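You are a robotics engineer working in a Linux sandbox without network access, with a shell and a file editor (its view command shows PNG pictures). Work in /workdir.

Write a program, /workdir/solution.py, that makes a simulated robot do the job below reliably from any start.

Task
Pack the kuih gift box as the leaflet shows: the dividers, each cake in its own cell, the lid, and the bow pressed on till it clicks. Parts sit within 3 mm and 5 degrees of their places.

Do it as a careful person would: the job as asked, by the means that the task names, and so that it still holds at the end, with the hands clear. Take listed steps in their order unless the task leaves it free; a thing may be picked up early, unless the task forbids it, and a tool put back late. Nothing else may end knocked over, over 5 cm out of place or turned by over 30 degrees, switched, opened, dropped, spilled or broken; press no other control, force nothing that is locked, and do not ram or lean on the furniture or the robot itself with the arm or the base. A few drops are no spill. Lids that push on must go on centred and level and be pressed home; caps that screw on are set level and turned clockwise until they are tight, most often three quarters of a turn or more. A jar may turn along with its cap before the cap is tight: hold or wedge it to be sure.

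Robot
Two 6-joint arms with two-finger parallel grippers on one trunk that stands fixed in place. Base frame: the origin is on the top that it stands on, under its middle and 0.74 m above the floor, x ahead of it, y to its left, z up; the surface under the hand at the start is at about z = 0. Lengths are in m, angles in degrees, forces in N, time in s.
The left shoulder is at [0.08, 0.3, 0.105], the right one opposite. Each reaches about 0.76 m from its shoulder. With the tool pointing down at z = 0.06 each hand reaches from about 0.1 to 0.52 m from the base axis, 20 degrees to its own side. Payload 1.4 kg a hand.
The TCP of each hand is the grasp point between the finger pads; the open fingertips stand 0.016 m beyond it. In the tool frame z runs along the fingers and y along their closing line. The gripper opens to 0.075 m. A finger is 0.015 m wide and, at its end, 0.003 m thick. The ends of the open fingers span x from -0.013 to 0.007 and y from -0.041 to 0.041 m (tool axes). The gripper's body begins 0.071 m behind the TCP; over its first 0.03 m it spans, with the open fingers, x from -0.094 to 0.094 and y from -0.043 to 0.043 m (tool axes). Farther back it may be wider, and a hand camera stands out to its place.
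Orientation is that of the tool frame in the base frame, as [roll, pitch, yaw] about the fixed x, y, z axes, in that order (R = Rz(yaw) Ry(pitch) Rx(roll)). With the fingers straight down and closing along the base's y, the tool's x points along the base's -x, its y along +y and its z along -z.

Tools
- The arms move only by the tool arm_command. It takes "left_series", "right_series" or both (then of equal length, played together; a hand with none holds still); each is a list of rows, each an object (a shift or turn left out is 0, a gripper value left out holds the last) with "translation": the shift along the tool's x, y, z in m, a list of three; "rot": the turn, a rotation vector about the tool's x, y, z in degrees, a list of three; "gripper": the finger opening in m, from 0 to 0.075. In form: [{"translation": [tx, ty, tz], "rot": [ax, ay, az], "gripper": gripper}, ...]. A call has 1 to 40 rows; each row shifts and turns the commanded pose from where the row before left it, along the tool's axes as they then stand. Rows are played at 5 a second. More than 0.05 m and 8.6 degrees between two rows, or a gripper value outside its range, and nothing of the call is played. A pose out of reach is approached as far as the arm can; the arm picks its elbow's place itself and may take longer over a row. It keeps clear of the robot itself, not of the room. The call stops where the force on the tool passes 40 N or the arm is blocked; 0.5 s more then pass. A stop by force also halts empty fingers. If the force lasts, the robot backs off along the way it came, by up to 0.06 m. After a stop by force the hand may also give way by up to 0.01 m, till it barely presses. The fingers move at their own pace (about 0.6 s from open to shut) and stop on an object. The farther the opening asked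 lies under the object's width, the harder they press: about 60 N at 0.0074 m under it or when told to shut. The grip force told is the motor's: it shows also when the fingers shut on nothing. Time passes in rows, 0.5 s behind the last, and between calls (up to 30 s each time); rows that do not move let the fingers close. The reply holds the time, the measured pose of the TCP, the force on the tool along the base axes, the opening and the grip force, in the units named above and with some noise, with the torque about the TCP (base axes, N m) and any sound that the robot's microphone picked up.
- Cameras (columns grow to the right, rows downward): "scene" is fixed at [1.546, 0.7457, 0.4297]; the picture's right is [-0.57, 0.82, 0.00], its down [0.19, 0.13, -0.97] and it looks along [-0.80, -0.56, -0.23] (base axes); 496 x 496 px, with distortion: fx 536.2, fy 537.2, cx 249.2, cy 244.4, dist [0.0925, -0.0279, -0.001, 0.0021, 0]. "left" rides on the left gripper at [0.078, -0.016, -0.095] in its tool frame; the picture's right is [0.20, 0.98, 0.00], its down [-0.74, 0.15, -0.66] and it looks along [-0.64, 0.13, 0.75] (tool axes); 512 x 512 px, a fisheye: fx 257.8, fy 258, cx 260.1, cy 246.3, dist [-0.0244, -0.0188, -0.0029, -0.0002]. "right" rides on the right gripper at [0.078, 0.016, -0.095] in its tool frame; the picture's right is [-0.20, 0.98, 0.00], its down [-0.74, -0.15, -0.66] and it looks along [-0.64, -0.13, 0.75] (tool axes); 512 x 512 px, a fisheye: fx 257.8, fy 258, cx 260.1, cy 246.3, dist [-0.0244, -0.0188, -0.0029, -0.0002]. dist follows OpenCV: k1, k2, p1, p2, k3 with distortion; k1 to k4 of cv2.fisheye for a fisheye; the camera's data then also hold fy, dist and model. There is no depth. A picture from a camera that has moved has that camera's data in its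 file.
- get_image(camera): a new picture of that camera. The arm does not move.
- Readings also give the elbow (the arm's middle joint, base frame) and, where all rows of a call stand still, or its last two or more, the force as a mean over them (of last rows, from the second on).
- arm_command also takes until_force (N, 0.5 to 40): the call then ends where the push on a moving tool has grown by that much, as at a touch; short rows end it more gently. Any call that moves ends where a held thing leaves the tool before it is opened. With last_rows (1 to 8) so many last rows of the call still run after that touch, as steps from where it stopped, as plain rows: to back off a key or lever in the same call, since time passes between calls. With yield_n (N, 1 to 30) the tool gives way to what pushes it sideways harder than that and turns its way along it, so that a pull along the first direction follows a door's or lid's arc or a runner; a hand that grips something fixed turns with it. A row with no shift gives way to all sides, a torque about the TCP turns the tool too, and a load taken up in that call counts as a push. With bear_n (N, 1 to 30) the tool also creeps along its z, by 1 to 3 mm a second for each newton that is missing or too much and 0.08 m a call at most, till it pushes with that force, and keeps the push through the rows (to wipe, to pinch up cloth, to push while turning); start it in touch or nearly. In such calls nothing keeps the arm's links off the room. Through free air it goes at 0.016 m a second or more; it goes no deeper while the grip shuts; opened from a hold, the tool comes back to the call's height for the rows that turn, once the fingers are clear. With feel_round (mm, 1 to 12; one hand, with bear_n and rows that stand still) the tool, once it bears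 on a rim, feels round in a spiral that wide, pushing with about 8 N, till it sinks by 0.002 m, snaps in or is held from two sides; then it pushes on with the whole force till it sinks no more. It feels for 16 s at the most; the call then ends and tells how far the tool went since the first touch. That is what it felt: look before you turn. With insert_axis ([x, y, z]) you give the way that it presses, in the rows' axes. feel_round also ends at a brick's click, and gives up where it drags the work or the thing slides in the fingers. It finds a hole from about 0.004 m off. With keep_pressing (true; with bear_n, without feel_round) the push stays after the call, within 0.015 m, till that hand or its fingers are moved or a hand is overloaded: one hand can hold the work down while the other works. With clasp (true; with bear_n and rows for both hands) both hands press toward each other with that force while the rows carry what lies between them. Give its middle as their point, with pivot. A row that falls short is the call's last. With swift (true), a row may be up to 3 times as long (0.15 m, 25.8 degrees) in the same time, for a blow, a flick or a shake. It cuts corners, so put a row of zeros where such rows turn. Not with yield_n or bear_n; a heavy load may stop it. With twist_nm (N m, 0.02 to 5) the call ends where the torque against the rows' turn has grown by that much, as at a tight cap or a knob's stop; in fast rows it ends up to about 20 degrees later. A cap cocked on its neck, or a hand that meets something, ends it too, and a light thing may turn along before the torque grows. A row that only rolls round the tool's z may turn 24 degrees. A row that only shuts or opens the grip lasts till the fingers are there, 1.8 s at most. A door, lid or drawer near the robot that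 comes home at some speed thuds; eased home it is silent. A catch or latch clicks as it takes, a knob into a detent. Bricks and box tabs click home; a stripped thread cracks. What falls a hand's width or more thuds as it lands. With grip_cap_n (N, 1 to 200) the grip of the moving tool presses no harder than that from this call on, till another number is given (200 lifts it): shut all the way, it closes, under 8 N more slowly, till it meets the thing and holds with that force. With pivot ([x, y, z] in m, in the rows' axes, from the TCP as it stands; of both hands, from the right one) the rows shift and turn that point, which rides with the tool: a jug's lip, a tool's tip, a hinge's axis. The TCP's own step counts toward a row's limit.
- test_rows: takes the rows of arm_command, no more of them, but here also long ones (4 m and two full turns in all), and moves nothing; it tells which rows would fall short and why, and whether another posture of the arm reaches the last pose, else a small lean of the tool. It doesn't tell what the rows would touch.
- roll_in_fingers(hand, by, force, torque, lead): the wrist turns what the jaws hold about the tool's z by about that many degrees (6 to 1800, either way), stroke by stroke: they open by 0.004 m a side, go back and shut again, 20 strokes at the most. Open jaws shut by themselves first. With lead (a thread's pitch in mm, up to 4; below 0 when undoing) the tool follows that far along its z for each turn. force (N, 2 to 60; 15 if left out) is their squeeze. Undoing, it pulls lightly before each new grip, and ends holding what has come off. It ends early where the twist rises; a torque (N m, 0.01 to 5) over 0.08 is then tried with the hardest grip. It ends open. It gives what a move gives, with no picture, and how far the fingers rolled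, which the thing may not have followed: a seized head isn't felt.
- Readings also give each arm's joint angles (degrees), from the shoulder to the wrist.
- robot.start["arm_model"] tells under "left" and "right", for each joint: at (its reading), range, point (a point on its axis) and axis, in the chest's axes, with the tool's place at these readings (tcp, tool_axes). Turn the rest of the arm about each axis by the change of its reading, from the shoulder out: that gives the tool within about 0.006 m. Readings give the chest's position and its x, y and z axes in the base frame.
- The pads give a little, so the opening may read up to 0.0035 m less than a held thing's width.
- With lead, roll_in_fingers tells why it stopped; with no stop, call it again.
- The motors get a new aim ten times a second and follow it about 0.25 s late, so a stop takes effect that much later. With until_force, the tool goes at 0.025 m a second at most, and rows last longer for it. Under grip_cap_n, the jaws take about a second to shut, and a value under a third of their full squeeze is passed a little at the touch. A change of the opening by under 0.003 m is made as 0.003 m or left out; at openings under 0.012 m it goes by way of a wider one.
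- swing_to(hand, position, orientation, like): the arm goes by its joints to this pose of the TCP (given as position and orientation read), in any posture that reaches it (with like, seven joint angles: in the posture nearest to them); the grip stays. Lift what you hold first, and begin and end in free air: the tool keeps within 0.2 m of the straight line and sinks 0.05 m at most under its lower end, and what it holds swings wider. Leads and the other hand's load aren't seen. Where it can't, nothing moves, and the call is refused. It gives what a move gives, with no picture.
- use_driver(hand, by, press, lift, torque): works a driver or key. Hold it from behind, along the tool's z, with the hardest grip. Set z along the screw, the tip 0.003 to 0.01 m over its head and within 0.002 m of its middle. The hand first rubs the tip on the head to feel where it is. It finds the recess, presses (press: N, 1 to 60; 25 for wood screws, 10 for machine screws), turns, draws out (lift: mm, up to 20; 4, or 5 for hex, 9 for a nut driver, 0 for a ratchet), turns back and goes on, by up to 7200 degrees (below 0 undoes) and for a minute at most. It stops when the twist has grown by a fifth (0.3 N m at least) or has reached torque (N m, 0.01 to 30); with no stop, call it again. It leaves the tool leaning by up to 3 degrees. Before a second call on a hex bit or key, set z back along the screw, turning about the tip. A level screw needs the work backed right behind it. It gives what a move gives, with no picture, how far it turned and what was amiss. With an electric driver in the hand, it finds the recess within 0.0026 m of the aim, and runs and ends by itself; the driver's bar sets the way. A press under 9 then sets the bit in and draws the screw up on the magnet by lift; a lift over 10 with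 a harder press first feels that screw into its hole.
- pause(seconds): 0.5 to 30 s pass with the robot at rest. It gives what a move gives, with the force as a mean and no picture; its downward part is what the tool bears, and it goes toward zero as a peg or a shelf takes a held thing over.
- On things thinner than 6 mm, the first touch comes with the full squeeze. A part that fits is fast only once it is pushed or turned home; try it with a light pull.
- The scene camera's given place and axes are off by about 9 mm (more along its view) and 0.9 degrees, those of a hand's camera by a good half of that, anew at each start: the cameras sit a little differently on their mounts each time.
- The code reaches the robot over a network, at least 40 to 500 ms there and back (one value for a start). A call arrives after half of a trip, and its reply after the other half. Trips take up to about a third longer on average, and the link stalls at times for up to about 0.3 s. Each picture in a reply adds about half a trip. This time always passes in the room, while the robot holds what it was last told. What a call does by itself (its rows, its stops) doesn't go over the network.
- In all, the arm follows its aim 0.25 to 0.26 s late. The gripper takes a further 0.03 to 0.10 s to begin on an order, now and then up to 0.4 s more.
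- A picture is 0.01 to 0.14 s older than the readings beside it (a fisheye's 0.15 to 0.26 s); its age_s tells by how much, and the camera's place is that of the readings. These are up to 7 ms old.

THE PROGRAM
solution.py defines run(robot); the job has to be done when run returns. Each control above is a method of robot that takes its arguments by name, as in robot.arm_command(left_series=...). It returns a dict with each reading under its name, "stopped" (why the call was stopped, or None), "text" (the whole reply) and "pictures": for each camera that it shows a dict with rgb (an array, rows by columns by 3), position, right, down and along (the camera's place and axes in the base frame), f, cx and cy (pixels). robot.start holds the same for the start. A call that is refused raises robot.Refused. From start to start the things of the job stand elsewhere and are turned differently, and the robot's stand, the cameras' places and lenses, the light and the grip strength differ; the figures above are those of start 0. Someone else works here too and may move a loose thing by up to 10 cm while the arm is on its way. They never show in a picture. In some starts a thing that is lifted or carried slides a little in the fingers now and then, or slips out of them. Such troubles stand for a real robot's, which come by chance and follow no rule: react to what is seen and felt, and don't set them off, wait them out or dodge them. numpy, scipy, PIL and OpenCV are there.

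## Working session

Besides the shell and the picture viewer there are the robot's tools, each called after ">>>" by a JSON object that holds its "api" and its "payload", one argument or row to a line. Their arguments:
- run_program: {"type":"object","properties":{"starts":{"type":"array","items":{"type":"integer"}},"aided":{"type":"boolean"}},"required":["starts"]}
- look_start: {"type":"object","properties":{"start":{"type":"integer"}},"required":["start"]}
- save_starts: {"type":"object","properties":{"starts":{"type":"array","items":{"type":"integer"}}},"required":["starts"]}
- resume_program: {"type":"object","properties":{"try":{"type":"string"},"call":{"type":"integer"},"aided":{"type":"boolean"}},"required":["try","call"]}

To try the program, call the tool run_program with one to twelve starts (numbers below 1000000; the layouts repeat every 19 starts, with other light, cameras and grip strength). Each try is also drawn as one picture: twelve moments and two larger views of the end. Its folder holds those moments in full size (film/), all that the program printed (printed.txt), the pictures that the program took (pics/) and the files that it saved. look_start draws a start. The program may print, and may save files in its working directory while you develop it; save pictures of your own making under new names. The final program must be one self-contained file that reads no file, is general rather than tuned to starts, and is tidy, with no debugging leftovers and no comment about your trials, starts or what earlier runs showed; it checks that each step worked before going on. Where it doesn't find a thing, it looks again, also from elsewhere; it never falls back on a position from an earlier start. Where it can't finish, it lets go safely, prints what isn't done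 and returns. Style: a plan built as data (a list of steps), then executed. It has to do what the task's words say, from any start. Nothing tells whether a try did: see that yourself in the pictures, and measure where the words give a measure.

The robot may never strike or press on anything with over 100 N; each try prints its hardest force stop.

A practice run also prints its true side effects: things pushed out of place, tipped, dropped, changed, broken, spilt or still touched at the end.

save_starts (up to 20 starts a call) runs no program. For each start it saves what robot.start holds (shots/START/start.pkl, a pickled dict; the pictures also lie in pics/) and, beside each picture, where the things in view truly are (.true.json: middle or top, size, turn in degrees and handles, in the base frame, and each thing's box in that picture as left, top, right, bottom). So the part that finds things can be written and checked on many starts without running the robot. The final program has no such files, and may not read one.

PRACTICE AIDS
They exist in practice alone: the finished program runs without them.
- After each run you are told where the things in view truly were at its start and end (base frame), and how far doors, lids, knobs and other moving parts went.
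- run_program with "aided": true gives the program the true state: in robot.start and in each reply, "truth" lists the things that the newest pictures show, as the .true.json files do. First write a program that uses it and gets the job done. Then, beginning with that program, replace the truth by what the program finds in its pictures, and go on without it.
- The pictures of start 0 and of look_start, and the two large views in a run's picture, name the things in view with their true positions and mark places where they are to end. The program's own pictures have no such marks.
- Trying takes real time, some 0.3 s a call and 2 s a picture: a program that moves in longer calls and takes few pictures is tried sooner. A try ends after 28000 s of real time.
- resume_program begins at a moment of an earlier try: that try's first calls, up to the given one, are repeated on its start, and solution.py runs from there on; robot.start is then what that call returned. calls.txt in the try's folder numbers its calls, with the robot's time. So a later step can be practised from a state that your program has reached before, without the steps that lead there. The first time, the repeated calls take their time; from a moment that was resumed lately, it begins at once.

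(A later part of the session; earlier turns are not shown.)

```bash
cd /workdir/dev; cat src/i_ways.py
```

```text
# ---------------------------------------------------------------- choosing grips

def pinch(x, low, tilt):
    """The tool in a thing's axes, its pads at x and its lowest point at low (mm), tilted by so many degrees."""
    rise = (9 if tilt > 0 else 1) * np.sin(tilt * DEG) + 8 * np.cos(tilt * DEG)
    return shift(x * MM, 0, (low + rise) * MM) @ leaning(tilt) @ shift(2 * MM, 0, -6 * MM)


def fingertip(tilt):
    """The tool, tilted by so many degrees, with its shut fingertips at the origin."""
    return leaning(tilt) @ shift(-np.minimum(3 + np.asarray(tilt) / 3, 6.5) * MM, 0, -14.5 * MM)


def side_tip(tilt, roll):
    """The tool, tilted, splayed and rolled onto either side, with its lower fingertip at the origin."""
    return leaning(tilt) @ about(2, roll * np.pi / 2) @ shift(-3 * MM, roll * (SPLAY / 2 + 2.7 * MM), -14 * MM)


def dipped(grasp, height, along, dip):
    """A divider in this grip on its way into its place: raised, moved ahead, and its far end dipped (degrees)."""
    ahead = -np.sign(grasp[..., 0, 0])
    far_end = shift(ahead * LENGTH / 2)
    return shift(ahead * along, 0, height - FLOOR) @ far_end @ about(1, ahead * dip * DEG) @ inv(far_end)


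@contextlib.contextmanager
def supposing(places):
    """Lets things stand elsewhere, each on what it stands on now, for the length of a thought."""
    known = {thing: thing.local for thing in places}
    try:
        for thing in places:
            thing.local = places[thing]
        yield
    finally:
        for thing in places:
            thing.local = known[thing]


def shares(parts):
    """Weights for these parts by which each family counts the same."""
    families = [part.family for part in parts]
    return np.array([1 / families.count(family) / len(set(families)) for family in families])


class Hold:
    """The ways to grip a kind of thing: variants (tool pose, cost), each in all turns of the thing's symmetry.

    The fingers open by spare beyond its width, and never shut farther on a soft thing than it gives (mm).
    """

    def __init__(self, turns, variants, width, spare, force, give=None):
        poses, costs = zip(*variants)
        self.turns = about(2, np.arange(turns) * 2 * np.pi / turns)[:, None]
        self.grasps = self.turns @ np.array(poses)
        self.costs, self.width, self.spare, self.force = np.array(costs), width * MM, spare * MM, force
        self.shut = (width - give) * MM if give else 0


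def upright(low, tilts, cost=0):
    return [(pinch(0, low, tilt), cost + ((tilt - 12) / 30) ** 2) for tilt in tilts]


CAKE_TILTS = (-8, 2, 12, 20, 28, 35, 42)
DIVIDER = Hold(2, [(pinch(x, 12.5, tilt), (tilt / 50) ** 4 + max(-x - 50 + tilt / 3, 0) ** 2 / 1500)
                   for x in (-77, -70, -62, -54, -46, -8) for tilt in (0, 10, 20, 28, 35, 41, 46, 50, 53, 55)]
               + [(pinch(12, 12.5, tilt), .5 + abs(tilt) / 40) for tilt in (-20, -10, 0, 10)]
               + [(pinch(-83, 12.5, tilt), (tilt / 50) ** 4 + .5) for tilt in (46, 50, 53, 56, 59)], 3, 14, 200)
HOLDS = {
    'yellow divider': DIVIDER,
    'white divider': DIVIDER,
    **{tint + ' cake': Hold(4, upright(6, CAKE_TILTS) + upright(13, CAKE_TILTS, 1.5), 32, 18.4, 1, 4.9)
       for tint in ('pink', 'yellow', 'blue', 'green')},
    'red cake': Hold(24, upright(4.5, CAKE_TILTS), 34, 18.7, 1, 4.9),
    'lid': Hold(4, [(about(2, turn * DEG) @ pose, cost) for turn in range(0, 90, 15)
                    for pose, cost in upright(21.5, (0, 10, 18, 25, 32, 38, 44))], 15.6, 22, 200),
    'bow': Hold(24, upright(13, CAKE_TILTS), 45, 17, 4, 13.5),
    'box': Hold(4, [(shift(0, 91.5 * MM) @ about(2, turn) @ pinch(x, 23, tilt), (tilt / 45) ** 2 + abs(x) / 150)
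                    for turn in (0, np.pi) for x in (-59, 0, 59) for tilt in (0, 12, 24, 36, 46)], 3, 18, 30),
}
RUN_UP = 7.3 * MM       # gentle fingers shut 3 mm at a time: from this far off their third step takes a soft thing
PICK_LIFTS = ((0, 0), (.012, .003), (.028, .028))       # up and back along the tool: at the thing, above it, hovering
PUT_LIFTS = ((0, 0), (.05, 0))
DRAW = 55 * MM                                          # how far a divider may be drawn out and still stand in its slot
BRUSH = -2 * MM                                         # the room that will do at a pinch: a finger brushes a wall
DIP = 4.5
SPLAY = 50 * MM
LID_BEARINGS = square(78, 16, 3)                        # where a fingertip may bear on the lid to slide it (mm)
FOOTPRINTS = dict(box=(92, 92), lid=(96, 96), rack=(89, 60))      # half their sides (mm)


def footing(plan, thing, poses):
    """The least room round a flat thing at each pose."""
    points = np.array(brick(*np.linspace(-1, 1, 13) * np.c_[list(FOOTPRINTS[thing.kind])], [0]))
    return View.sample(plan, World.cells(apply(poses, points * MM))).min(-1)


class Slides:
    """The poses to which a flat thing can be slid over a floor plan, and how long the way to each is."""

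    def __init__(self, thing, plan, turns=0):
        nodes = np.moveaxis(np.mgrid[-35:36, -35:36, -turns:turns + 1], 0, -1)
        self.nodes, self.start, self.pitch = nodes.reshape(-1, 3), thing.pose, np.array([.012, .012, 7.5 * DEG])
        home, room = len(self.nodes) // 2, np.full(len(self.nodes), -1.)
        poses = self.poses(self.nodes)
        roomy = View.sample(plan, World.cells(poses[:, :3, 3])) > min(FOOTPRINTS[thing.kind]) * MM - .015
        roomy[home] = True
        room[roomy] = footing(plan, thing, poses[roomy])
        free = np.flatnonzero(room >= min(room[home] - MM, 5 * MM))
        a, b = free[cKDTree(self.nodes[free]).query_pairs(1.8, output_type='ndarray').T]
        tight = 5 * np.exp(-(room[a] + room[b]) / .015) + 120 * np.exp(-(room[a] + room[b]) / .006)
        weights = norm((self.nodes[a] - self.nodes[b]) * self.pitch * [1, 1, .15]) * (1 + tight)
        self.lengths, self.before = dijkstra(csr_matrix((weights, (a, b)), room.shape * 2), False, home, True)
        self.goals = np.flatnonzero(np.isfinite(self.lengths))

    def poses(self, nodes):
        x, y, turn = (nodes * self.pitch).T
        return shift(x, y) @ self.start @ about(2, turn)

    def path(self, goal):
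        """The poses on the way to a goal, smoothed."""
        way = [goal]
        while self.before[way[0]] >= 0:
            way.insert(0, self.before[way[0]])
        nodes = self.nodes[np.pad(way, 2, 'edge')]
        return self.poses((nodes[:-2] + nodes[1:-1] + nodes[2:]) / 3)


@dataclass
class Way:
    """One way to put a part in: the arm, the thing, the tool in the thing's axes and the thing's place in the box."""
    cost: float
    arm: Arm
    thing: Thing
    grasp: np.ndarray
    place: np.ndarray


@dataclass
class Haul:
    """One way to slide a thing: the fingers' opening, its poses and the tool's, and where things stand after it."""
    arm: Arm
    thing: Thing
    opening: float
    path: np.ndarray
    poses: np.ndarray
    after: dict

    @property
    def grasp(self):
        return inv(self.path[0]) @ self.poses[0]

    def sweep(self):
        """Balls that fill the room that it takes."""
        hand = self.arm.balls(self.arm.joints_for(np.r_[self.poses, raised(self.poses, *PICK_LIFTS[-1])]), self.opening)
        return np.concatenate([*hand, *carry(self.path, self.thing.bulk.balls)])


class Planner(Mover):
    """Weighs the grips by reach and by room."""

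    def __init__(self, robot):
        super().__init__(robot)
        self.packed, self.clicked, self.setbacks, self.drift = {}, False, 0, np.zeros(2)

    def penned(self, thing):
        """Whether this is a cake in a cell of the box, where the fingers have little room."""
        return thing.family == 'cake' and self.level(thing.kind, thing.pose) == FLOOR

    def gape(self, thing):
        """How far the fingers open to take a thing."""
        hold = HOLDS[thing.kind]
        return hold.width + (RUN_UP if self.penned(thing) else hold.spare)

    def efforts(self, arm, poses, lifts, opening=None, but=(), least=MM):
        """The cost of having the tool at each pose and above it; room counts if an opening is given."""
        q = arm.joints_for(np.array([raised(poses, *lift) for lift in lifts]))
        cost = arm.strain(q).max(0)
        able = np.isfinite(cost)
        if opening is not None and able.any():
            room = self.room(arm, q[:, able], opening, but, alone=True).min(0)
            cost[able] += np.where(room > least, 3 * MM / np.maximum(room - least + MM, MM), np.inf)
        return cost

    def grasps(self, thing):
        """The tool's possible poses in a thing's axes, by turn and variant; a held thing has but one variant."""
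        hold = HOLDS[thing.kind]
        return hold.turns @ inv(thing.local) if self.holder(thing) else hold.grasps

    def picks(self, arm, thing, but=()):
        hold = HOLDS[thing.kind]
        if self.holder(thing):
            return np.where((np.arange(len(hold.turns))[:, None] == 0) & (arm.held is thing), 0, np.inf)
        under = [self.rack] * ('divider' in thing.kind) + [self.tray] * ('cake' in thing.kind)
        poses, least = thing.pose @ hold.grasps, BRUSH if self.penned(thing) and self.setbacks else MM
        return hold.costs + self.efforts(arm, poses, PICK_LIFTS, self.gape(thing), (thing, *under, *but), least)

    def puts(self, arm, part, boxes, but=None):
        places, grasps = (boxes @ part.place)[..., None, None, :, :], self.grasps(self.spares(part)[0])
        opening = but and HOLDS[part.kind].width + 5 * MM
        if part.family != 'divider':
            return self.efforts(arm, places @ grasps, PUT_LIFTS, opening, but)
        elbow = arm.joints_for(places @ dipped(grasps, .032, .002, DIP) @ grasps)[..., 2] / DEG
        stretch = np.where(elbow > 8, 4 * np.exp((8 - elbow) / 6), np.inf)
        return self.efforts(arm, raised(places @ grasps, .008), PUT_LIFTS, opening, but) + stretch

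    def spares(self, part):
        """The things that may serve as a part: the one that was taken for it, or else those not yet packed."""
        if part in self.packed:
            return [self.packed[part]]
        return [thing for thing in self.found(*self.packed.values()) if thing.kind == part.kind]

    def way(self, part, things=None):
        """The best way to put a part in with the box where it stands, or None."""
        best, grasps = None, self.grasps(self.spares(part)[0])
        for arm, thing in itertools.product(self.arms, things or self.spares(part)):
            picks = self.picks(arm, thing)
            if np.isfinite(picks).any():
                puts = self.puts(arm, part, self.box.pose, (thing,))
                costs = picks.min(0) + puts.min(0) + .3 * norm(arm.pose[:3, 3] - thing.pose[:3, 3])
                k = (costs + self.dice.random(len(costs)) * max(self.setbacks - 1, 0)).argmin()
                if costs[k] < (best.cost if best else np.inf):
                    grasp = grasps[picks[:, k].argmin(), k]
                    best = Way(costs[k], arm, thing, grasp, part.place @ grasps[puts[:, k].argmin(), k] @ inv(grasp))
        return best

    def righting(self, cake):
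        """The best arm, grasp and tool pose to stand a tumbled cake on the table, as nearly upright as it goes."""
        aside, depths = np.array(brick((0, -2, 2), (0, 5, 10), [0])).T[:2]
        pads, tilts, choices = shift(2 * MM, aside * MM, -(6 + depths) * MM), np.arange(-30, 57, 4), []
        rolled = shift(z=cake.shape.middle[2]) @ about(1, np.arange(0, 360, 8) * DEG)
        grasps = (HOLDS[cake.kind].turns[:, None] @ rolled[:, None] @ pads).reshape(-1, len(depths), 4, 4)
        spots = GRID[::5, ::5][self.floor_plan(cake)[::5, ::5] > .045]
        slants = 12 * (1 - (leaning(tilts) @ inv(grasps[:, :1]))[..., 2, 2])
        for arm in self.arms:
            picks = self.efforts(arm, cake.pose @ grasps, PICK_LIFTS, self.gape(cake), [cake], BRUSH)
            picks += np.where((cake.pose @ grasps)[..., 2, 0] < .53, depths / 10 + abs(aside) / 5, np.inf)
            headings = np.arctan2(*(spots - arm.chain.base[:2]).T[::-1])
            tools = flat(*spots.T, headings, .016)[:, None] @ leaning(tilts)
            puts = self.efforts(arm, tools @ pads[0], PUT_LIFTS, self.gape(cake), [cake])
            puts += 3 * norm(spots - cake.pose[:2, 3])[:, None]
            costs = picks.min(1)[:, None] + slants + puts.min(0)
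            k, tilt = np.unravel_index(costs.argmin(), costs.shape)
            grasp, tool = grasps[k, picks[k].argmin()], tools[puts[:, tilt].argmin(), tilt] @ pads[picks[k].argmin()]
            lowest = apply(tool @ inv(grasp), np.concatenate(cake.shape.corners))[:, 2].min()
            choices.append((costs.min(), arm, grasp, raised(tool, MM - lowest)))
        cost, *best = min(choices, key=lambda choice: choice[0])
        if np.isinf(cost):
            raise Setback(f'there is no way to take up the fallen {cake.kind}')
        return best

    def drag(self, thing, path, *but):
        """The best haul that leads a thing along a path in a grip, or None; things in but are no obstacle."""
        grasps, gape, choices = HOLDS[thing.kind].grasps.reshape(-1, 4, 4), self.gape(thing), []
        for arm in (arm for arm in self.arms if arm.held is None):
            cost = self.picks(arm, thing, but).ravel() + arm.strain(arm.joints_for(path[:, None] @ grasps)).max(0)
            choices += [(cost[k], arm, path @ grasps[k]) for k in np.argsort(cost)[:8] if np.isfinite(cost[k])]
        for _, arm, poses in sorted(choices, key=lambda choice: choice[0]):
            q = arm.joints_for(np.r_[poses, [raised(poses[-1], *PICK_LIFTS[-1])]])
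            riding = thing, thing.parent, *self.contents(thing, thing.parent or thing)
            room = self.room(arm, q, gape, (*riding, *but), alone=True)
            if np.isfinite(arm.strain(q)).all() and room.min() > (6 * MM if thing is self.box else MM):
                return Haul(arm, thing, gape, path, poses, {thing: path[-1]})

    def beyond(self, points, reach):
        """How far past a reach each point lies from the arm that is nearer to it."""
        return np.maximum(np.min([norm((points - arm.chain.base)[..., :2]) for arm in self.arms], 0) - reach, 0)

    def too_far(self, dividers):
        """How much nearer a divider at each pose has to come for an easy grip; told by where the wrist would be."""
        return self.beyond(apply(dividers, [(-.205, 0, 0), (.205, 0, 0)]), .472).min(-1)

    def swing(self, but):
        """The rack's pose that has its dividers best in reach; it stays so near its place that it may be left there."""
        rack, plan = self.rack, self.floor_plan(self.rack, *but)
        aside, turn = np.array(brick(np.linspace(-.03, .03, 7), np.linspace(-22, 22, 9) * DEG, [0])).T[:2]
        poses = np.r_[[rack.pose], (rack.pose if rack.home is None else rack.home) @ flat(0, aside, turn)]
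        worst = self.too_far(poses[:, None] @ np.array([divider.local for divider in self.contents(rack)])).max(-1)
        fuss = np.array([apart(rack.pose, pose) @ [.1, .02] for pose in poses]) + .01 * (np.arange(len(poses)) > 0)
        rooms = footing(plan, rack, poses)
        costs = np.maximum(worst - DRAW + .015, 0) + fuss
        return poses[np.where(rooms >= min(rooms[0], 4 * MM), costs, np.inf).argmin()]

    def drawn_out(self, divider, rack):
        """Where a divider is best drawn to along its slot, with the rack at this pose."""
        start = rack @ divider.local
        lack = self.too_far(start)
        ends = start @ shift(np.array([-1, 1]) * min(lack + .01, DRAW) - divider.local[0, 3])
        end = ends[self.too_far(ends).argmin()]
        return start if lack < .02 or self.too_far(end) > lack - .012 else end

    def tugs(self, *but):
        """The hauls that bring far dividers within reach along their slots; the first also swings the rack."""
        rack, hauls, after, marks = self.rack, [], {}, np.linspace(0, 1, 6)
        goal = self.swing(but) if self.contents(rack) else None
        for divider in sorted(self.contents(rack), key=lambda divider: self.too_far(divider.pose)):
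            with supposing(after):
                end = self.drawn_out(divider, goal)
                swung = between(rack.pose, goal, marks) @ divider.local
                path = np.r_[swung, between(swung[-1], end, marks[1:])]
                haul = apart(divider.pose, end) @ [1, .1] > .01 and self.drag(divider, path, *but)
            if haul:
                haul.after = {rack: goal, divider: inv(goal) @ end}
                hauls, after = hauls + [haul], after | haul.after
        return hauls

    def touches(self, but):
        """For each arm: the tool poses with a fingertip on the lid, their costs and their sides of its middle."""
        spots, touches = apply(self.lid.pose, np.array(LID_BEARINGS) * MM), []
        tilts, yaws = np.arange(30, 73, 6), np.arange(-30, 31, 10)[:, None, None]
        for arm, roll in itertools.product(self.arms, (-1, 1)):
            headings = np.arctan2(*(spots - arm.chain.base).T[1::-1]) + yaws * DEG
            poses = (frame(spots) @ about(2, headings) @ side_tip(tilts, roll)[:, None]).reshape(-1, 4, 4)
            costs = self.efforts(arm, raised(poses, 6 * MM), PICK_LIFTS, SPLAY, but) + poses[:, 2, 2] / 3
            sides, able = np.resize(unit((spots - self.lid.pose[:3, 3])[:, :2]), (len(poses), 2)), costs < 1.8
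            touches += [(arm, poses[able], costs[able], sides[able])] * int(able.any())
        return touches

    def rub(self, touches, path, *but):
        """The best haul that draws the lid along a path, trailing behind a fingertip; or None."""
        moves, but, least, best = path @ inv(path[0]), (self.lid, *but), 3.5, None
        for arm, starts, efforts, sides in touches:
            askew = 4 * (1 - sides @ unit(moves[-1, :2, 3]))
            some = np.argsort(efforts + askew + self.efforts(arm, moves[-1] @ starts, PICK_LIFTS))[:40]
            poses = moves[:, None] @ starts[some]
            efforts = np.maximum(efforts[some], self.efforts(arm, poses[-1], PICK_LIFTS, SPLAY, but))
            efforts += askew[some] + self.efforts(arm, poses[::3], PICK_LIFTS[:1], SPLAY, but).max(0)
            if efforts.min() < least:
                least = efforts.min()
                best = Haul(arm, self.lid, SPLAY, path, poses[:, efforts.argmin()], {self.lid: path[-1]})
        return best

    def lid_lack(self, poses):
        """How much nearer the lid has to come for an easy grip on its stud."""
        return self.beyond(poses[..., :3, 3], .6)

    def lid_haul(self, *but):
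        """The best haul that brings the lid within reach or nearer to it, or None; things in but are no obstacle."""
        but = [*but, *self.contents(*but)]
        slides, touches = Slides(self.lid, self.floor_plan(self.lid, *but)), self.touches(but)
        goals = slides.poses(slides.nodes[slides.goals])
        costs = self.lid_lack(goals) + .1 * slides.lengths[slides.goals]
        for _ in range(40):
            k = costs.argmin()
            if costs[k] > self.lid_lack(self.lid.pose) - .01:
                return None
            haul = self.rub(touches, slides.path(slides.goals[k]), *but)
            if haul:
                return haul
            costs[norm((goals - goals[k])[:, :3, 3]) < .02] = np.inf

    def poke(self, point):
        """The best arm and tool pose to press on a point from above."""
        tilts, choices = np.arange(0, 50, 5), []
        for arm in self.arms:
            poses = frame(point) @ about(2, np.arctan2(*(point - arm.chain.base)[1::-1])) @ fingertip(tilts)
            costs = self.efforts(arm, poses, ((-.01, 0), (.04, 0))) + tilts / 30 + norm(arm.pose[:3, 3] - point)
            choices.append((costs.min(), arm, poses[costs.argmin()]))
        return min(choices, key=lambda choice: choice[0])[1:]

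    def ease(self, parts):
        """What these parts cost on average with the box where it stands; it weighs most that the first can go in."""
        costs = [[way.cost if way else 20 for way in (self.way(part, [thing]) for thing in self.spares(part))]
                 for part in parts]
        return shares(parts) @ [np.mean(each) for each in costs] + 40 * (min(costs[0]) >= 20)

    def guess_ease(self, parts, poses):
        """The same for the box at each of many poses, going by the reach alone."""
        total = np.zeros(len(poses))
        for part, share in zip(parts, shares(parts)):
            costs = np.full((len(self.spares(part)), len(poses)), 20.)
            for arm in self.arms:
                picks = np.array([self.picks(arm, thing, (self.box,)).min(0) for thing in self.spares(part)])
                if np.isfinite(picks).any():
                    costs = np.minimum(costs, (picks[:, None] + self.puts(arm, part, poses).min(1)).min(-1))
            total += share * costs.mean(0)
        return total

    def stand(self, parts, hauls=()):
        """The haul to a better stand for the box, clear of other hauls, and the turn of its axes there; or None."""
        box, after = self.box, {thing: place for haul in hauls for thing, place in haul.after.items()}
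        swept = np.concatenate([haul.sweep() for haul in hauls] + [[(0, 0, 9, 0)]])
        with supposing(after):
            now = self.ease(parts) if box.bulk.gap(box.pose, swept) > 5 * MM else np.inf
        if now < 2:
            return None
        slides = Slides(box, self.floor_plan(box), 12)
        column, row, turn = slides.nodes[slides.goals].T
        goals = slides.goals[((column + row) % 2 == 0) & (turn % 2 == 0)]
        goals = goals[footing(self.floor_plan(box, balls=swept), box, slides.poses(slides.nodes[goals])) > .011]
        labels = np.array([0] if self.contents(box) else [0, np.pi / 2])
        goals, labels = np.repeat(goals, len(labels)), np.tile(labels, len(goals))
        poses, fuss = slides.poses(slides.nodes[goals]) @ about(2, labels), .5 + slides.lengths[goals] * .7
        with supposing(after):
            rough = fuss + self.guess_ease(parts, poses)
        best = None
        for tried in range(60):
            if not rough.min(initial=np.inf) < now - .1 or best and tried > 14:
                break
            k = rough.argmin()
            alike = (norm((poses - poses[k])[:, :3, 3]) < .03) & (abs(wrap(yaw_of(poses) - yaw_of(poses[k]))) < .3)
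            rough[alike] = np.inf
            with supposing(after | {box: poses[k]}):
                cost = self.ease(parts) + fuss[k]
            drag = cost < now and self.drag(box, slides.path(goals[k]))
            if drag:
                now, best = cost, (drag, labels[k])
        return best
```

```bash
cd /workdir/dev; cat src/g_world.py src/h_moves.py
```

```text
# ---------------------------------------------------------------- the table

STOCK = ['box', 'tray', 'rack', 'leaflet', 'lid', 'bow', 'tin', 'red cake'] + 2 * [
    'yellow divider', 'white divider', 'pink cake', 'yellow cake', 'blue cake', 'green cake']
CELL = 6 * MM
GRID = np.stack(np.meshgrid(np.arange(-.05, 1.05, CELL), np.arange(-.75, .75, CELL), indexing='ij'), -1)
ASKEW = spread(3, 3, 3, 3, 3, 3)
IN_SLOTS = spread(.4, 1.5, 3, 1, 2, 1)
IN_RACK = spread(2, .5, .3, .5, .1, .3)
SNUG = spread(.3, .3, .3, .1, .1, .3)
# A fit can slip by the width of the lid's gilt stripe, so it is tried from each of these offsets as well.
STRIPE_STARTS = [spread(x, y, 0, 0, 0, 0) for x in (0, -3.5, 3.5) for y in (0, -3.5, 3.5)]
TILTS = np.repeat([0, 1], 3)
ATTITUDES = [about(2, heading * 2 * np.pi / count) @ about(0, tilt * 30 * DEG)
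             for tilt, count in enumerate((1, 6, 10, 12, 10, 6, 1)) for heading in range(count)]
SIGHTS = 3              # from so many views it is told how a tumbled cake lies
PICTURE_AGE = .3        # a picture shows the past: the arm has to be at rest for so long before it (s)


class World:
    """Both arms, and everything on the table as far as it is known."""

    def __init__(self, robot):
        self.robot, self.belief = robot, Belief()
        self.arms = [Arm(robot, self.belief, side) for side in ('left', 'right')]
        self.things = [Thing(self.belief, kind) for kind in STOCK]
        self.box, self.tray, self.rack, self.leaflet, self.lid, self.bow = self.things[:6]
        self.probe = Node(self.belief, None, np.eye(4), ROUGH)
        self.bare = np.zeros(GRID.shape[:2], bool)
        self.looks = 0

    def forget(self):
        self.belief.forget()
        self.bare[:] = False
        for arm in self.arms:
            arm.merits.clear()

    def found(self, *but):
        return [thing for thing in self.things if thing.found and thing not in but]

    def unfound(self):
        """What the job needs and no picture has shown yet; the tin is only in the way, if it is there at all."""
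        return [thing.kind for thing in self.things if not thing.found and thing.kind != 'tin']

    def contents(self, *holders):
        return [thing for thing in self.found() if thing.parent in holders]

    def other(self, arm):
        return self.arms[arm is self.arms[0]]

    def look(self, arm, *wanted):
        """Takes a picture with this hand, follows the things that are known and seeks those that are not.

        Tells whether the wanted things were all seen in it.
        """
        time.sleep(PICTURE_AGE)
        arm.take(self.robot.get_image(camera=arm.side)['pictures'][arm.side], arm.held is None)
        self.looks += 1
        self.mask_robot(arm)
        if arm.held:
            arm.held.squeeze(arm.opening)
        eye = arm.camera.pose[:3, 3]
        things = [thing for thing in self.things if not self.covered(thing)]
        for thing in sorted(things, key=lambda t: (t is not self.box, -t.shape.radius / norm(t.pose[:3, 3] - eye))):
            if thing.found:
                self.track(arm, thing, thing in wanted)
        for holder in (self.box, self.rack):
            if sum(part.seen == self.looks for part in self.contents(holder)) > 2:
                holder.missed, holder.seen, holder.merit = False, self.looks, 1.
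        for thing in things:
            if not thing.found:
                self.seek(arm, thing, .64)
            elif thing.tumbled and thing.parent is None:
                if len(thing.sights) < SIGHTS:
                    self.seek_tumbled(arm, thing)
            elif (thing.missed or thing in wanted and thing.merit < .8) and thing.parent is None:
                self.seek(arm, thing, max(.8 if thing.seen == self.looks else .72, thing.merit + .06))
        self.chart(arm)
        return all(thing.seen == self.looks for thing in wanted)

    def mask_robot(self, arm):
        view, seen_from, other = arm.view, inv(arm.camera.pose), self.other(arm)
        view.cover(TRUNK, seen_from)
        for *centre, radius in carry(seen_from, other.balls(other.q)):
            size = np.arcsin(min((radius + .012) / norm(centre), 1)) * view.focus[0] * 1.15
            cv2.circle(view.clear, view.project(np.array(centre)).round().astype(int).tolist(), int(size), 0, -1)

    def judge(self, arm, node, shape, others, slack, start=None):
        """Matches a shape near a node's pose, and rates the match by its edges and its tints."""
        match = arm.match(node, shape, others, slack, start)
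        pose = inv(arm.camera.pose) @ node.pose @ twist(match.offset)
        match.area, match.agrees = arm.view.agreement(shape, pose, arm.scene(others))
        edges, enough = max(match.share, match.crisp - .1), 35 if node is arm.held else 60
        match.fit = match.share + match.crisp + match.agrees
        match.merit = min((edges + min(match.agrees, .9)) / 2, edges + .17) * (match.length > enough)
        return match

    def blur(self, thing):
        return BLUR * dict(tin=20, tray=8, leaflet=8, rack=4).get(thing.kind, 1)

    def covered(self, thing):
        return self.lid.parent is self.box and self.box in (thing, thing.parent) and thing not in (self.lid, self.bow)

    def holder(self, thing):
        return next((arm for arm in self.arms if arm.held is thing), None)

    def slack(self, thing):
        """How far a thing may have moved unnoticed, by where it is."""
        if self.holder(thing):
            return thing.play()
        if thing.tumbled:
            return ASKEW
        return dict(divider=IN_SLOTS, bow=ASKEW).get(thing.family, NUDGE) if thing.parent is self.box else NUDGE

    def track(self, arm, thing, wanted):
        """Refines a thing's pose if the picture shows it, and marks it as missed if it should but does not."""
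        slack = self.slack(thing)
        match = self.judge(arm, thing, thing.shape, self.found(thing), slack / 3)
        for start in STRIPE_STARTS if wanted and thing is self.lid else ():
            rival = self.judge(arm, thing, thing.shape, self.found(thing), slack / 3, start + match.offset * TILTS)
            if rival.fit > match.fit + .05 and rival.length > .8 * match.length:
                match = rival
        believed = best = thing.local
        for sunk in (0, .009, .018) if self.holder(thing) else (0,):
            if wanted and (not sunk or match.merit < .65):
                thing.local = believed @ shift(z=-sunk)
                whole = self.appearance(thing)[0] if self.contents(thing) else thing.shape
                wide = self.judge(arm, thing, whole, self.found(thing, *self.contents(thing)), 2.5 * slack)
                better = wide.merit > match.merit + .1 or wide.fit > match.fit + .2 and thing.family != 'cake'
                if better and wide.merit > .72 and wide.length > .6 * match.length:
                    match, best = wide, thing.local
                    self.belief.loosen(thing, 2.5 * slack)
        thing.local = best
        thing.merit = match.merit
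        if match.length > 90:
            arm.merits.append(match.merit)
        if match.merit > .62 or match.share > .45 + 30 / (match.length + 1):
            arm.accept(thing, match, self.blur(thing), slack)
            thing.missed, thing.seen = False, self.looks
        elif match.area > 400 and match.length > 90 and match.merit < .45 or match.area > 150 and match.agrees < .25:
            plain = match.crisp > .8 and match.share > .35 and match.length > 150      # a sheen can hide its tint
            thing.missed = not plain and thing is not self.leaflet and (wanted or arm.held is not self.lid)

    def unexplained(self, arm, thing, others):
        """The pixels that show neither the robot nor a known thing that could be taken for this one."""
        view, clear = arm.view, arm.view.clear
        view.clear = clear.copy()
        holders = [self.box, self.lid] + [self.tray] * (thing.family == 'cake')
        for known in others:
            if not known.missed and known not in holders:
                view.cover(known.shape, inv(arm.camera.pose) @ known.pose, 2)
        free, view.clear = view.clear, clear
        return free

    def places(self, step):
        places = GRID[::step, ::step].reshape(-1, 2)
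        if self.leaflet.found:
            places = places[(places - self.leaflet.pose[:2, 3]) @ self.leaflet.pose[:2, 0] > -.25]
        return places

    def appearance(self, thing):
        """The shape and the look by which a thing is sought, with all that it holds."""
        load = [(part.kind, part.local) for part in self.contents(thing) if part not in (self.lid, self.bow)]
        look = LOOKS[thing.kind]
        if thing is self.rack:
            load = load if thing.found else SLOTS
            look = LOOKS['full rack'] if len(load) > 2 else look
        elif load:
            look = laden_box_look(load)
        return SHAPES[thing.kind].laden([(TOPS.get(kind, SHAPES[kind]), pose) for kind, pose in load]), look

    def seek(self, arm, thing, least):
        """Looks for a thing anywhere in the picture, and takes the best match with more than the least merit."""
        kind = thing.kind
        if 'divider' in kind and not self.rack.found or 'cake' in kind and not self.tray.found:
            return
        others = [other for other in self.found(thing) if other.parent is not thing]
        (shape, look), best = self.appearance(thing), None
        places = self.places(3 if thing is self.leaflet else 2 if kind in ('box', 'tray', 'tin') else 1)
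        for pose, score in arm.view.spot(look, arm.camera.pose, self.unexplained(arm, thing, others), places, 4):
            if norm(pose[:3, 3] - arm.camera.pose[:3, 3]) > .8 or thing is self.leaflet and score < .68:
                continue
            for turn in [0] if look[0] or thing.period < 45 * DEG else [0, 30, 60]:
                guess = pose @ flat(0, 0, turn * DEG, self.level(kind, pose))
                self.probe.put(None, guess, ROUGH)
                match = self.judge(arm, self.probe, shape, others, SNUG)
                fit = guess @ twist(match.offset)
                if match.merit > least and not self.crowded(thing, fit, others):
                    least, best = match.merit, (guess, match)
            if least > .88:
                break
        if best:
            known, yaw = thing.found, yaw_of(thing.pose)
            thing.put(None, best[0], ROUGH)
            arm.accept(thing, best[1], self.blur(thing))
            if known:
                thing.relabel(np.round((yaw - yaw_of(thing.pose)) / thing.period) * thing.period)
            thing.found, thing.missed, thing.seen, thing.merit = True, False, self.looks, least
            if thing is self.rack and not known:
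                self.fill_rack()

    def tumbles(self, arm, cake, spot):
        """Guesses at how a cake lies that shows at a spot, as (pose, doubt, odds): on a face, or propped up anyhow."""
        level, half = self.level(cake.kind, spot), SHAPES[cake.kind].high * [1, 1, .5]
        depth = np.r_[unit((spot - arm.camera.pose)[:3, 3]) * 12 * MM, 0, 0, 0]
        propped, resting = np.c_[np.diag(spread(6, 6, 6, 11, 11, 11)), depth], np.diag(ROUGH * [.6, .6, 2, 1, 1, 1])
        attitudes = [pose for pose in ATTITUDES if pose[2, 2] > -.1 or cake.kind != 'pink cake']    # alike upside down
        for turn in np.concatenate([pose @ about(2, np.arange(0, cake.period - DEG, 30 * DEG)) for pose in attitudes]):
            on_face = [(level + abs(turn[2, :3]) @ half, resting, 1.08)] * int(abs(turn[2, :3]).max() > .99)
            for height, doubt, odds in on_face + [(.028, propped, 1)]:
                from_middle = turn @ shift(z=-half[2])
                yield shift(*spot[:2, 3], height) @ from_middle, adjoint(inv(from_middle)) @ doubt, odds

    def rests(self, cake, pose):
        """Whether a cake can be at rest at a pose: with something to lean on, on a face, or rolled onto its dome."""
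        ball = np.array([(*apply(pose, [cake.shape.middle])[0, :2], self.level(cake.kind, pose) + .03, .026)])
        leans = any(other.bulk.gap(other.pose, ball) < 0 for other in self.found(cake))
        if cake.kind == 'red cake':
            return leans or not 0 < pose[2, 2] < np.cos(10 * DEG)
        return leans or abs(pose[2, :3]).max() > np.cos(10 * DEG)

    def matches(self, cake, shape, eyes, guess, doubt):
        """Fits the probe, from a guess at a cake, to one view after the other; gives up if the first does not fit."""
        self.probe.put(None, guess, doubt)
        for k, eye in enumerate(eyes):
            match = self.judge(eye, self.probe, shape, self.found(cake), SNUG)
            if match.merit > .7:
                eye.accept(self.probe, match)
            elif k == 0:
                return
            yield match

    def weigh(self, cake, eyes, guess, doubt, odds):
        """How much of these views a guess at a tumbled cake explains, and the pose that it ends at."""
        worth = sum((match.share + match.crisp + min(match.agrees, 1.1) - 1.5) * (match.area * match.length) ** .25
                    for match in self.matches(cake, cake.shape, eyes, guess, doubt))
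        pose = self.probe.pose
        odds += .07 * pose[2, 2] + .5 * min(pose[:2, 2] @ cake.facing, 0)
        return worth and worth * odds * self.rests(cake, pose), pose

    def prefer_upright(self, cake):
        """Takes a tumbled cake to be upright if that fits its views well; less will do on the spot where it stood."""
        middle, level = apply(cake.pose, [cake.shape.middle])[0], self.level(cake.kind, cake.pose)
        shape = (SHAPES | TOPS if level == FLOOR else SHAPES)[cake.kind]
        least = 1.3 if cake.stood[2, 2] > .99 and norm(cake.stood[:2, 3] - middle[:2]) < 8 * MM else 1.76
        for turn in (0, 30, 60):
            matches = self.matches(cake, shape, cake.sights, flat(*middle[:2], turn * DEG, level), ROUGH * .6)
            fit = sum(match.share + match.crisp for match in matches) / SIGHTS
            if fit > least:
                least = fit
                cake.put(None, self.probe.pose, ASKEW)

    def seek_tumbled(self, arm, cake):
        """Looks for a cake in any attitude, and takes the fit that explains the most in all views of it."""
        eye, places, fits = arm.frozen(), self.places(1), {}
        guesses = [(cake.pose, ASKEW, 1)]
        for tint in ('green', 'pale') if cake.kind == 'green cake' else cake.kind.split()[:1]:
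            free = self.unexplained(arm, cake, [other for other in self.found(cake) if tint in tints_of(other.shape)])
            look = 0, [(tint, True, ring(5, 24, 4)), (tint, False, ring(33, 20))]
            for spot, _ in arm.view.spot(look, arm.camera.pose, free, places[norm(places - arm.pose[:2, 3]) < .25], 3):
                guesses += self.tumbles(arm, cake, spot)
        for guess in guesses:
            worth, pose = self.weigh(cake, [eye], *guess)
            alike = (*np.round(pose[:3, 2] * 2), *np.round(pose[:2, 3] / .03))
            if worth > fits.get(alike, [0])[0]:
                fits[alike] = worth, guess
        if fits:
            cake.sights[eye] = [guess for _, guess in sorted(fits.values(), key=lambda fit: -fit[0])[:10]]
            fits = [self.weigh(cake, [first, *(other for other in cake.sights if other is not first)], *guess)
                    for first in cake.sights for guess in cake.sights[first]]
            cake.put(None, max(fits, key=lambda fit: fit[0])[1], ASKEW)
            self.track(arm, cake, False)

    def crowded(self, thing, pose, others):
        """Whether a thing could not stand at a pose, for its twin is there or the tray's rim."""
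        if thing.family == 'cake' and 90 * MM < abs((inv(self.tray.pose) @ pose)[:2, 3]).max() < 124 * MM:
            return True
        return any(twin.kind == thing.kind and norm((twin.pose - pose)[:3, 3]) < .015 for twin in others)

    def fill_rack(self):
        for kind, slot in SLOTS:
            divider = next(thing for thing in self.things if thing.kind == kind and not thing.found)
            divider.put(self.rack, self.rack.pose @ slot, IN_RACK)
            divider.found = True

    def level(self, kind, pose):
        """The height of what a thing of this kind stands on at this place."""
        levels = [(self.lid, LID_SEAT + LID_TOP)] * (kind == 'bow' and self.covered(self.box))
        for holder, height in levels + [(self.tray, 4 * MM), (self.box, LID_SEAT if kind == 'lid' else FLOOR)]:
            over = (abs((inv(holder.pose) @ pose)[:2, 3]) < holder.shape.high[0]).all()
            if over and holder.found and holder.kind != kind:
                return height
        return 0.

    def chart(self, arm):
        """Notes the spots of the table that this picture shows to be bare."""
        if any(thing.seen == self.looks for thing in self.things):
            points = apply(inv(arm.camera.pose), np.insert(GRID, 2, 0, -1))
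            bare = cv2.erode(arm.view.tints['table'] * arm.view.clear, np.ones((5, 5)))
            self.bare |= (arm.view.sample(bare, arm.view.project(points)) > .8) & (norm(points) < .7)

    @staticmethod
    def cells(points):
        """Where points lie on the grid, as pixels."""
        return ((points[..., :2] - GRID[0, 0]) / CELL)[..., ::-1]

    def floor_plan(self, *but, balls=()):
        """For each spot of the grid, how far it is from the table's edge, the things on it and these balls."""
        def fill(image, points):
            return cv2.fillConvexPoly(image, cv2.convexHull(self.cells(points).round().astype(np.int32)), 1)

        standing = [apply(thing.pose, thing.bulk.corners[0]) for thing in self.found() if thing.parent is None]
        spanned, taken = np.zeros((2, *self.bare.shape), np.uint8)
        self.bare |= cv2.dilate(fill(spanned, np.concatenate(standing)), np.ones((9, 9))) > 0
        for thing in self.found(*but):
            for corners in thing.bulk.corners * (thing.parent not in but):
                fill(taken, apply(thing.pose, corners))
        for ball in balls:
            if ball[2] - ball[3] < RIM + 8 * MM:
                cv2.circle(taken, self.cells(ball).round().astype(int).tolist(), round(ball[3] / CELL), 1, -1)
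        table = cv2.morphologyEx(self.bare.astype(np.uint8), cv2.MORPH_CLOSE, np.ones((15, 15)))
        taken[TRUNK.gap(np.eye(4), np.insert(GRID, [2, 2], .02, -1)[..., None, :]) < 0] = 1
        return cv2.distanceTransform(table * (1 - taken), cv2.DIST_L2, 5) * CELL
# ---------------------------------------------------------------- getting about

def leaning(tilt):
    """The tool pointing down and ahead along x, tilted by so many degrees from upright."""
    return about(1, np.pi - np.asarray(tilt) * DEG)


def raised(poses, up, back=0.):
    return shift(z=up) @ poses @ shift(z=-back)


def stance(arm, heading, out, up, tilt):
    """The posture with the TCP at this heading (degrees), distance and height from the arm's base."""
    facing = frame(arm.chain.base) @ about(2, np.asarray(heading) * DEG)
    return arm.chain.joints(facing @ shift(out, 0, up) @ leaning(tilt))


TUCKED = (.2, .32, 45)
# Where each hand looks from when things are sought: heading toward the other arm, distance, height, tilt.
LOOKOUTS = [(0, .22, .32, 45), (35, .28, .25, 22), (65, .27, .25, 22), (35, .3, .32, 50), (-10, .28, .25, 22)]
FAR_LOOKOUTS = [(heading, out, up, tilt) for out, up, tilt in ((.45, .2, 40), (.3, .17, 10), (.56, .16, 45))
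                for heading in (20, 45, -5, 70, -30, 90)]
TRAVEL = np.array([.45, .35, .3, .2, .15, .1])      # roughly how far each joint carries the hand (m a radian)


class Mover(World):
    """Moves the arms so that they keep clear of everything."""

    def __init__(self, robot):
        super().__init__(robot)
        self.dice = np.random.default_rng(1)

    def room(self, arm, q, opening=None, but=(), load=None, alone=False):
        """The least gap between the arm in each posture, with its load, and anything else."""
        balls, other = arm.balls(q, opening), self.other(arm)
        hand, own = balls[..., :-9, :], balls[..., -9:-6, :]
        balls = np.delete(balls, -9, -2)
        if load is not None:
            balls = np.concatenate([carry(arm.flange.pose_at(q) @ load[1], load[0].bulk.balls), balls], -2)
        theirs = other.balls(other.q)[np.r_[0, 1, -25:0]]
        gaps = [(balls[..., 2] - balls[..., 3]).min(-1), TRUNK.gap(np.eye(4), np.delete(balls, [-8, -7], -2))]
        for some, more, spare in [(hand, own, .01)] + [(balls[..., ::2, :], theirs, .05)] * (not alone):
            apart = norm(some[..., :, None, :3] - more[..., None, :, :3]) - some[..., 3:] - more[..., None, :, 3]
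            gaps.append(apart.min((-1, -2)) - spare)
        for thing in self.found(arm.held, *but):
            gaps.append(thing.bulk.gap(thing.pose, balls) - .008 * (thing is self.leaflet))
        return np.min(gaps, 0)

    def route(self, arm, goal, margin=.014):
        """The shortest clear way to a posture over straight stretches of the joints, or None."""
        load = arm.held and (arm.held, arm.held.local)
        ends = np.array([arm.q, goal])
        tools, rooms = arm.flange.pose_at(ends), self.room(arm, ends, load=load)
        lifted = [arm.joints_for(raised(tools, up, back))
                  for up, back in ((.02, .02), (.04, 0), (.05, .05), (.1, .05), (.15, .15))]
        headings = np.sort(ends[:, 0]) / DEG + [-40, 40]
        drawn = stance(arm, *self.dice.uniform([headings[0], .2, .1, 10], [headings[1], .55, .35, 55], (40, 4)).T)
        drawn[:, 4:] = self.dice.random((40, 1)) * ends[self.dice.integers(2, size=40), 4:]
        stops = np.concatenate([*lifted, stance(arm, ends[:, 0] / DEG, *TUCKED), drawn])
        stops = stops[np.isfinite(arm.strain(stops))]
        stops = np.r_[ends, stops[self.room(arm, stops, load=load) > margin]]
        lengths = norm((stops[:, None] - stops) * TRAVEL) + .03
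        checked = set()
        while True:
            before = dijkstra(lengths, indices=1, return_predecessors=True)[1]
            if before[0] < 0:
                return None
            way = [0]
            while way[-1] != 1:
                way.append(before[way[-1]])
            for a, b in set(zip(way, way[1:])) - checked:
                q = np.linspace(stops[a], stops[b], int(lengths[a, b] / .012) + 2)
                away = norm(arm.flange.pose_at(q)[:, None, :3, 3] - tools[:, :3, 3])
                if (self.room(arm, q, load=load) < np.minimum((rooms - MM + .15 * away).min(1), margin)).any():
                    lengths[a, b] = lengths[b, a] = 0
                    break
                checked.add((a, b))
            else:
                return stops[way[1:]]

    def go(self, arm, goal, grip=None):
        """Travels to a posture."""
        way = self.route(arm, goal)
        if way is None:
            raise Setback('no clear way')
        for q in way:
            if arm.follow([q], .025 if arm.held else .04, free=True, grip=grip):
                raise Setback('the arm was stopped on its way')

    def park(self, arm):
        """Tucks an arm in, turned away from the other one."""
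        q = stance(arm, np.array([40, 25, 10, -5, -20, -35]) * np.sign(arm.chain.base[1]), *TUCKED)
        q = q[np.argmax(np.minimum(self.room(arm, q), .025))]
        if norm(q - arm.q) > .1:
            self.go(arm, q)

    def use(self, arm):
        """Gets the other arm out of this one's way."""
        self.park(self.other(arm))
        return arm

    def rise(self):
        """Lifts both hands from where they start, before anything is known of the table."""
        for arm in self.arms:
            arm.follow([stance(arm, arm.q[0] / DEG, *place) for place in ((.33, .2, 15), (.22, .32, 45))], .04)

    def scan(self, lookouts, done):
        """Looks from one lookout after the other until done says so."""
        for arm in self.arms:
            for k, (heading, *place) in enumerate(lookouts):
                q = stance(arm, -heading * np.sign(arm.chain.base[1]), *place)
                if done():
                    return True
                if np.isfinite(arm.strain(q)) and self.room(arm, q, .075) > .02 and self.route(arm, q) is not None:
                    self.go(arm, q, grip=None if arm.held else (.075, .05, .03, .015)[k % 4])
                    self.look(arm)
            self.go(arm, stance(arm, 0, *TUCKED))
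        return done()

    def vantages(self, arm, point):
        """Postures from which this hand's camera has the point in free view, the best first."""
        heading = np.arctan2(*(point - arm.chain.base)[1::-1])
        turn, tilt, far = self.dice.uniform([-40, 0, .2], [40, 55, .5], (300, 3)).T
        poses = (frame(point) @ about(2, heading + turn * DEG) @ leaning(tilt)
                 @ frame(far[:, None] * [.25, 0, -.97] - arm.camera.local[:3, 3]))
        q = arm.joints_for(poses)
        cost = arm.strain(q) + 8 * far + tilt / 60 + self.dice.random(300) * .5 + 3 * (arm.held is not None)
        best = np.argsort(cost)[:min(40, np.isfinite(cost).sum())]
        best = best[self.room(arm, q[best]) > .025]
        return [(cost[k], arm, q[k]) for k in best]

    def inspect(self, thing):
        """Looks at a thing from close by, from elsewhere if need be, and at last all over the table."""
        for _ in range(3):
            choices = [choice for arm in self.arms for choice in self.vantages(arm, thing.pose[:3, 3])[:1]]
            if choices:
                _, arm, q = min(choices, key=lambda choice: choice[0])
                self.go(self.use(arm), q)
                if self.look(arm, thing):
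                    return
        thing.missed = True
        if thing.family == 'cake' and not thing.tumbled:
            thing.tumble()
            raise Setback(f'the {thing.kind} is gone from its place')
        if thing.parent is self.box:
            thing.put(None, thing.pose, ROUGH)
        if not any(self.scan(lookouts, lambda: not thing.missed) for lookouts in (LOOKOUTS, FAR_LOOKOUTS)):
            raise Setback(f'the {thing.kind} is nowhere to be seen')

    def witness(self, holder):
        """Lets the other hand look at what this one holds, for the fingers hide much of it from their own camera."""
        for _, arm, q in self.vantages(self.other(holder), holder.held.pose[:3, 3])[:3]:
            if self.route(arm, q) is not None:
                self.go(arm, q)
                self.look(arm, holder.held)
                return self.park(arm)

    def survey(self):
        """Finds everything, and learns on the way how the arms and cameras truly stand.

        Where the pictures do not agree well with one another, it begins again from the better guess at the wrists.
        """
        for enough in (.81, .78, .74, .7):
            self.forget()
            self.scan(LOOKOUTS, lambda: False)
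            if min(np.mean(arm.merits or [0]) for arm in self.arms) > enough:
                break
        else:
            raise Setback('the pictures do not agree')
        if self.leaflet.found:
            self.scan(FAR_LOOKOUTS, lambda: not self.unfound())
        if self.unfound():
            raise Setback('not found: ' + ', '.join(self.unfound()))
```

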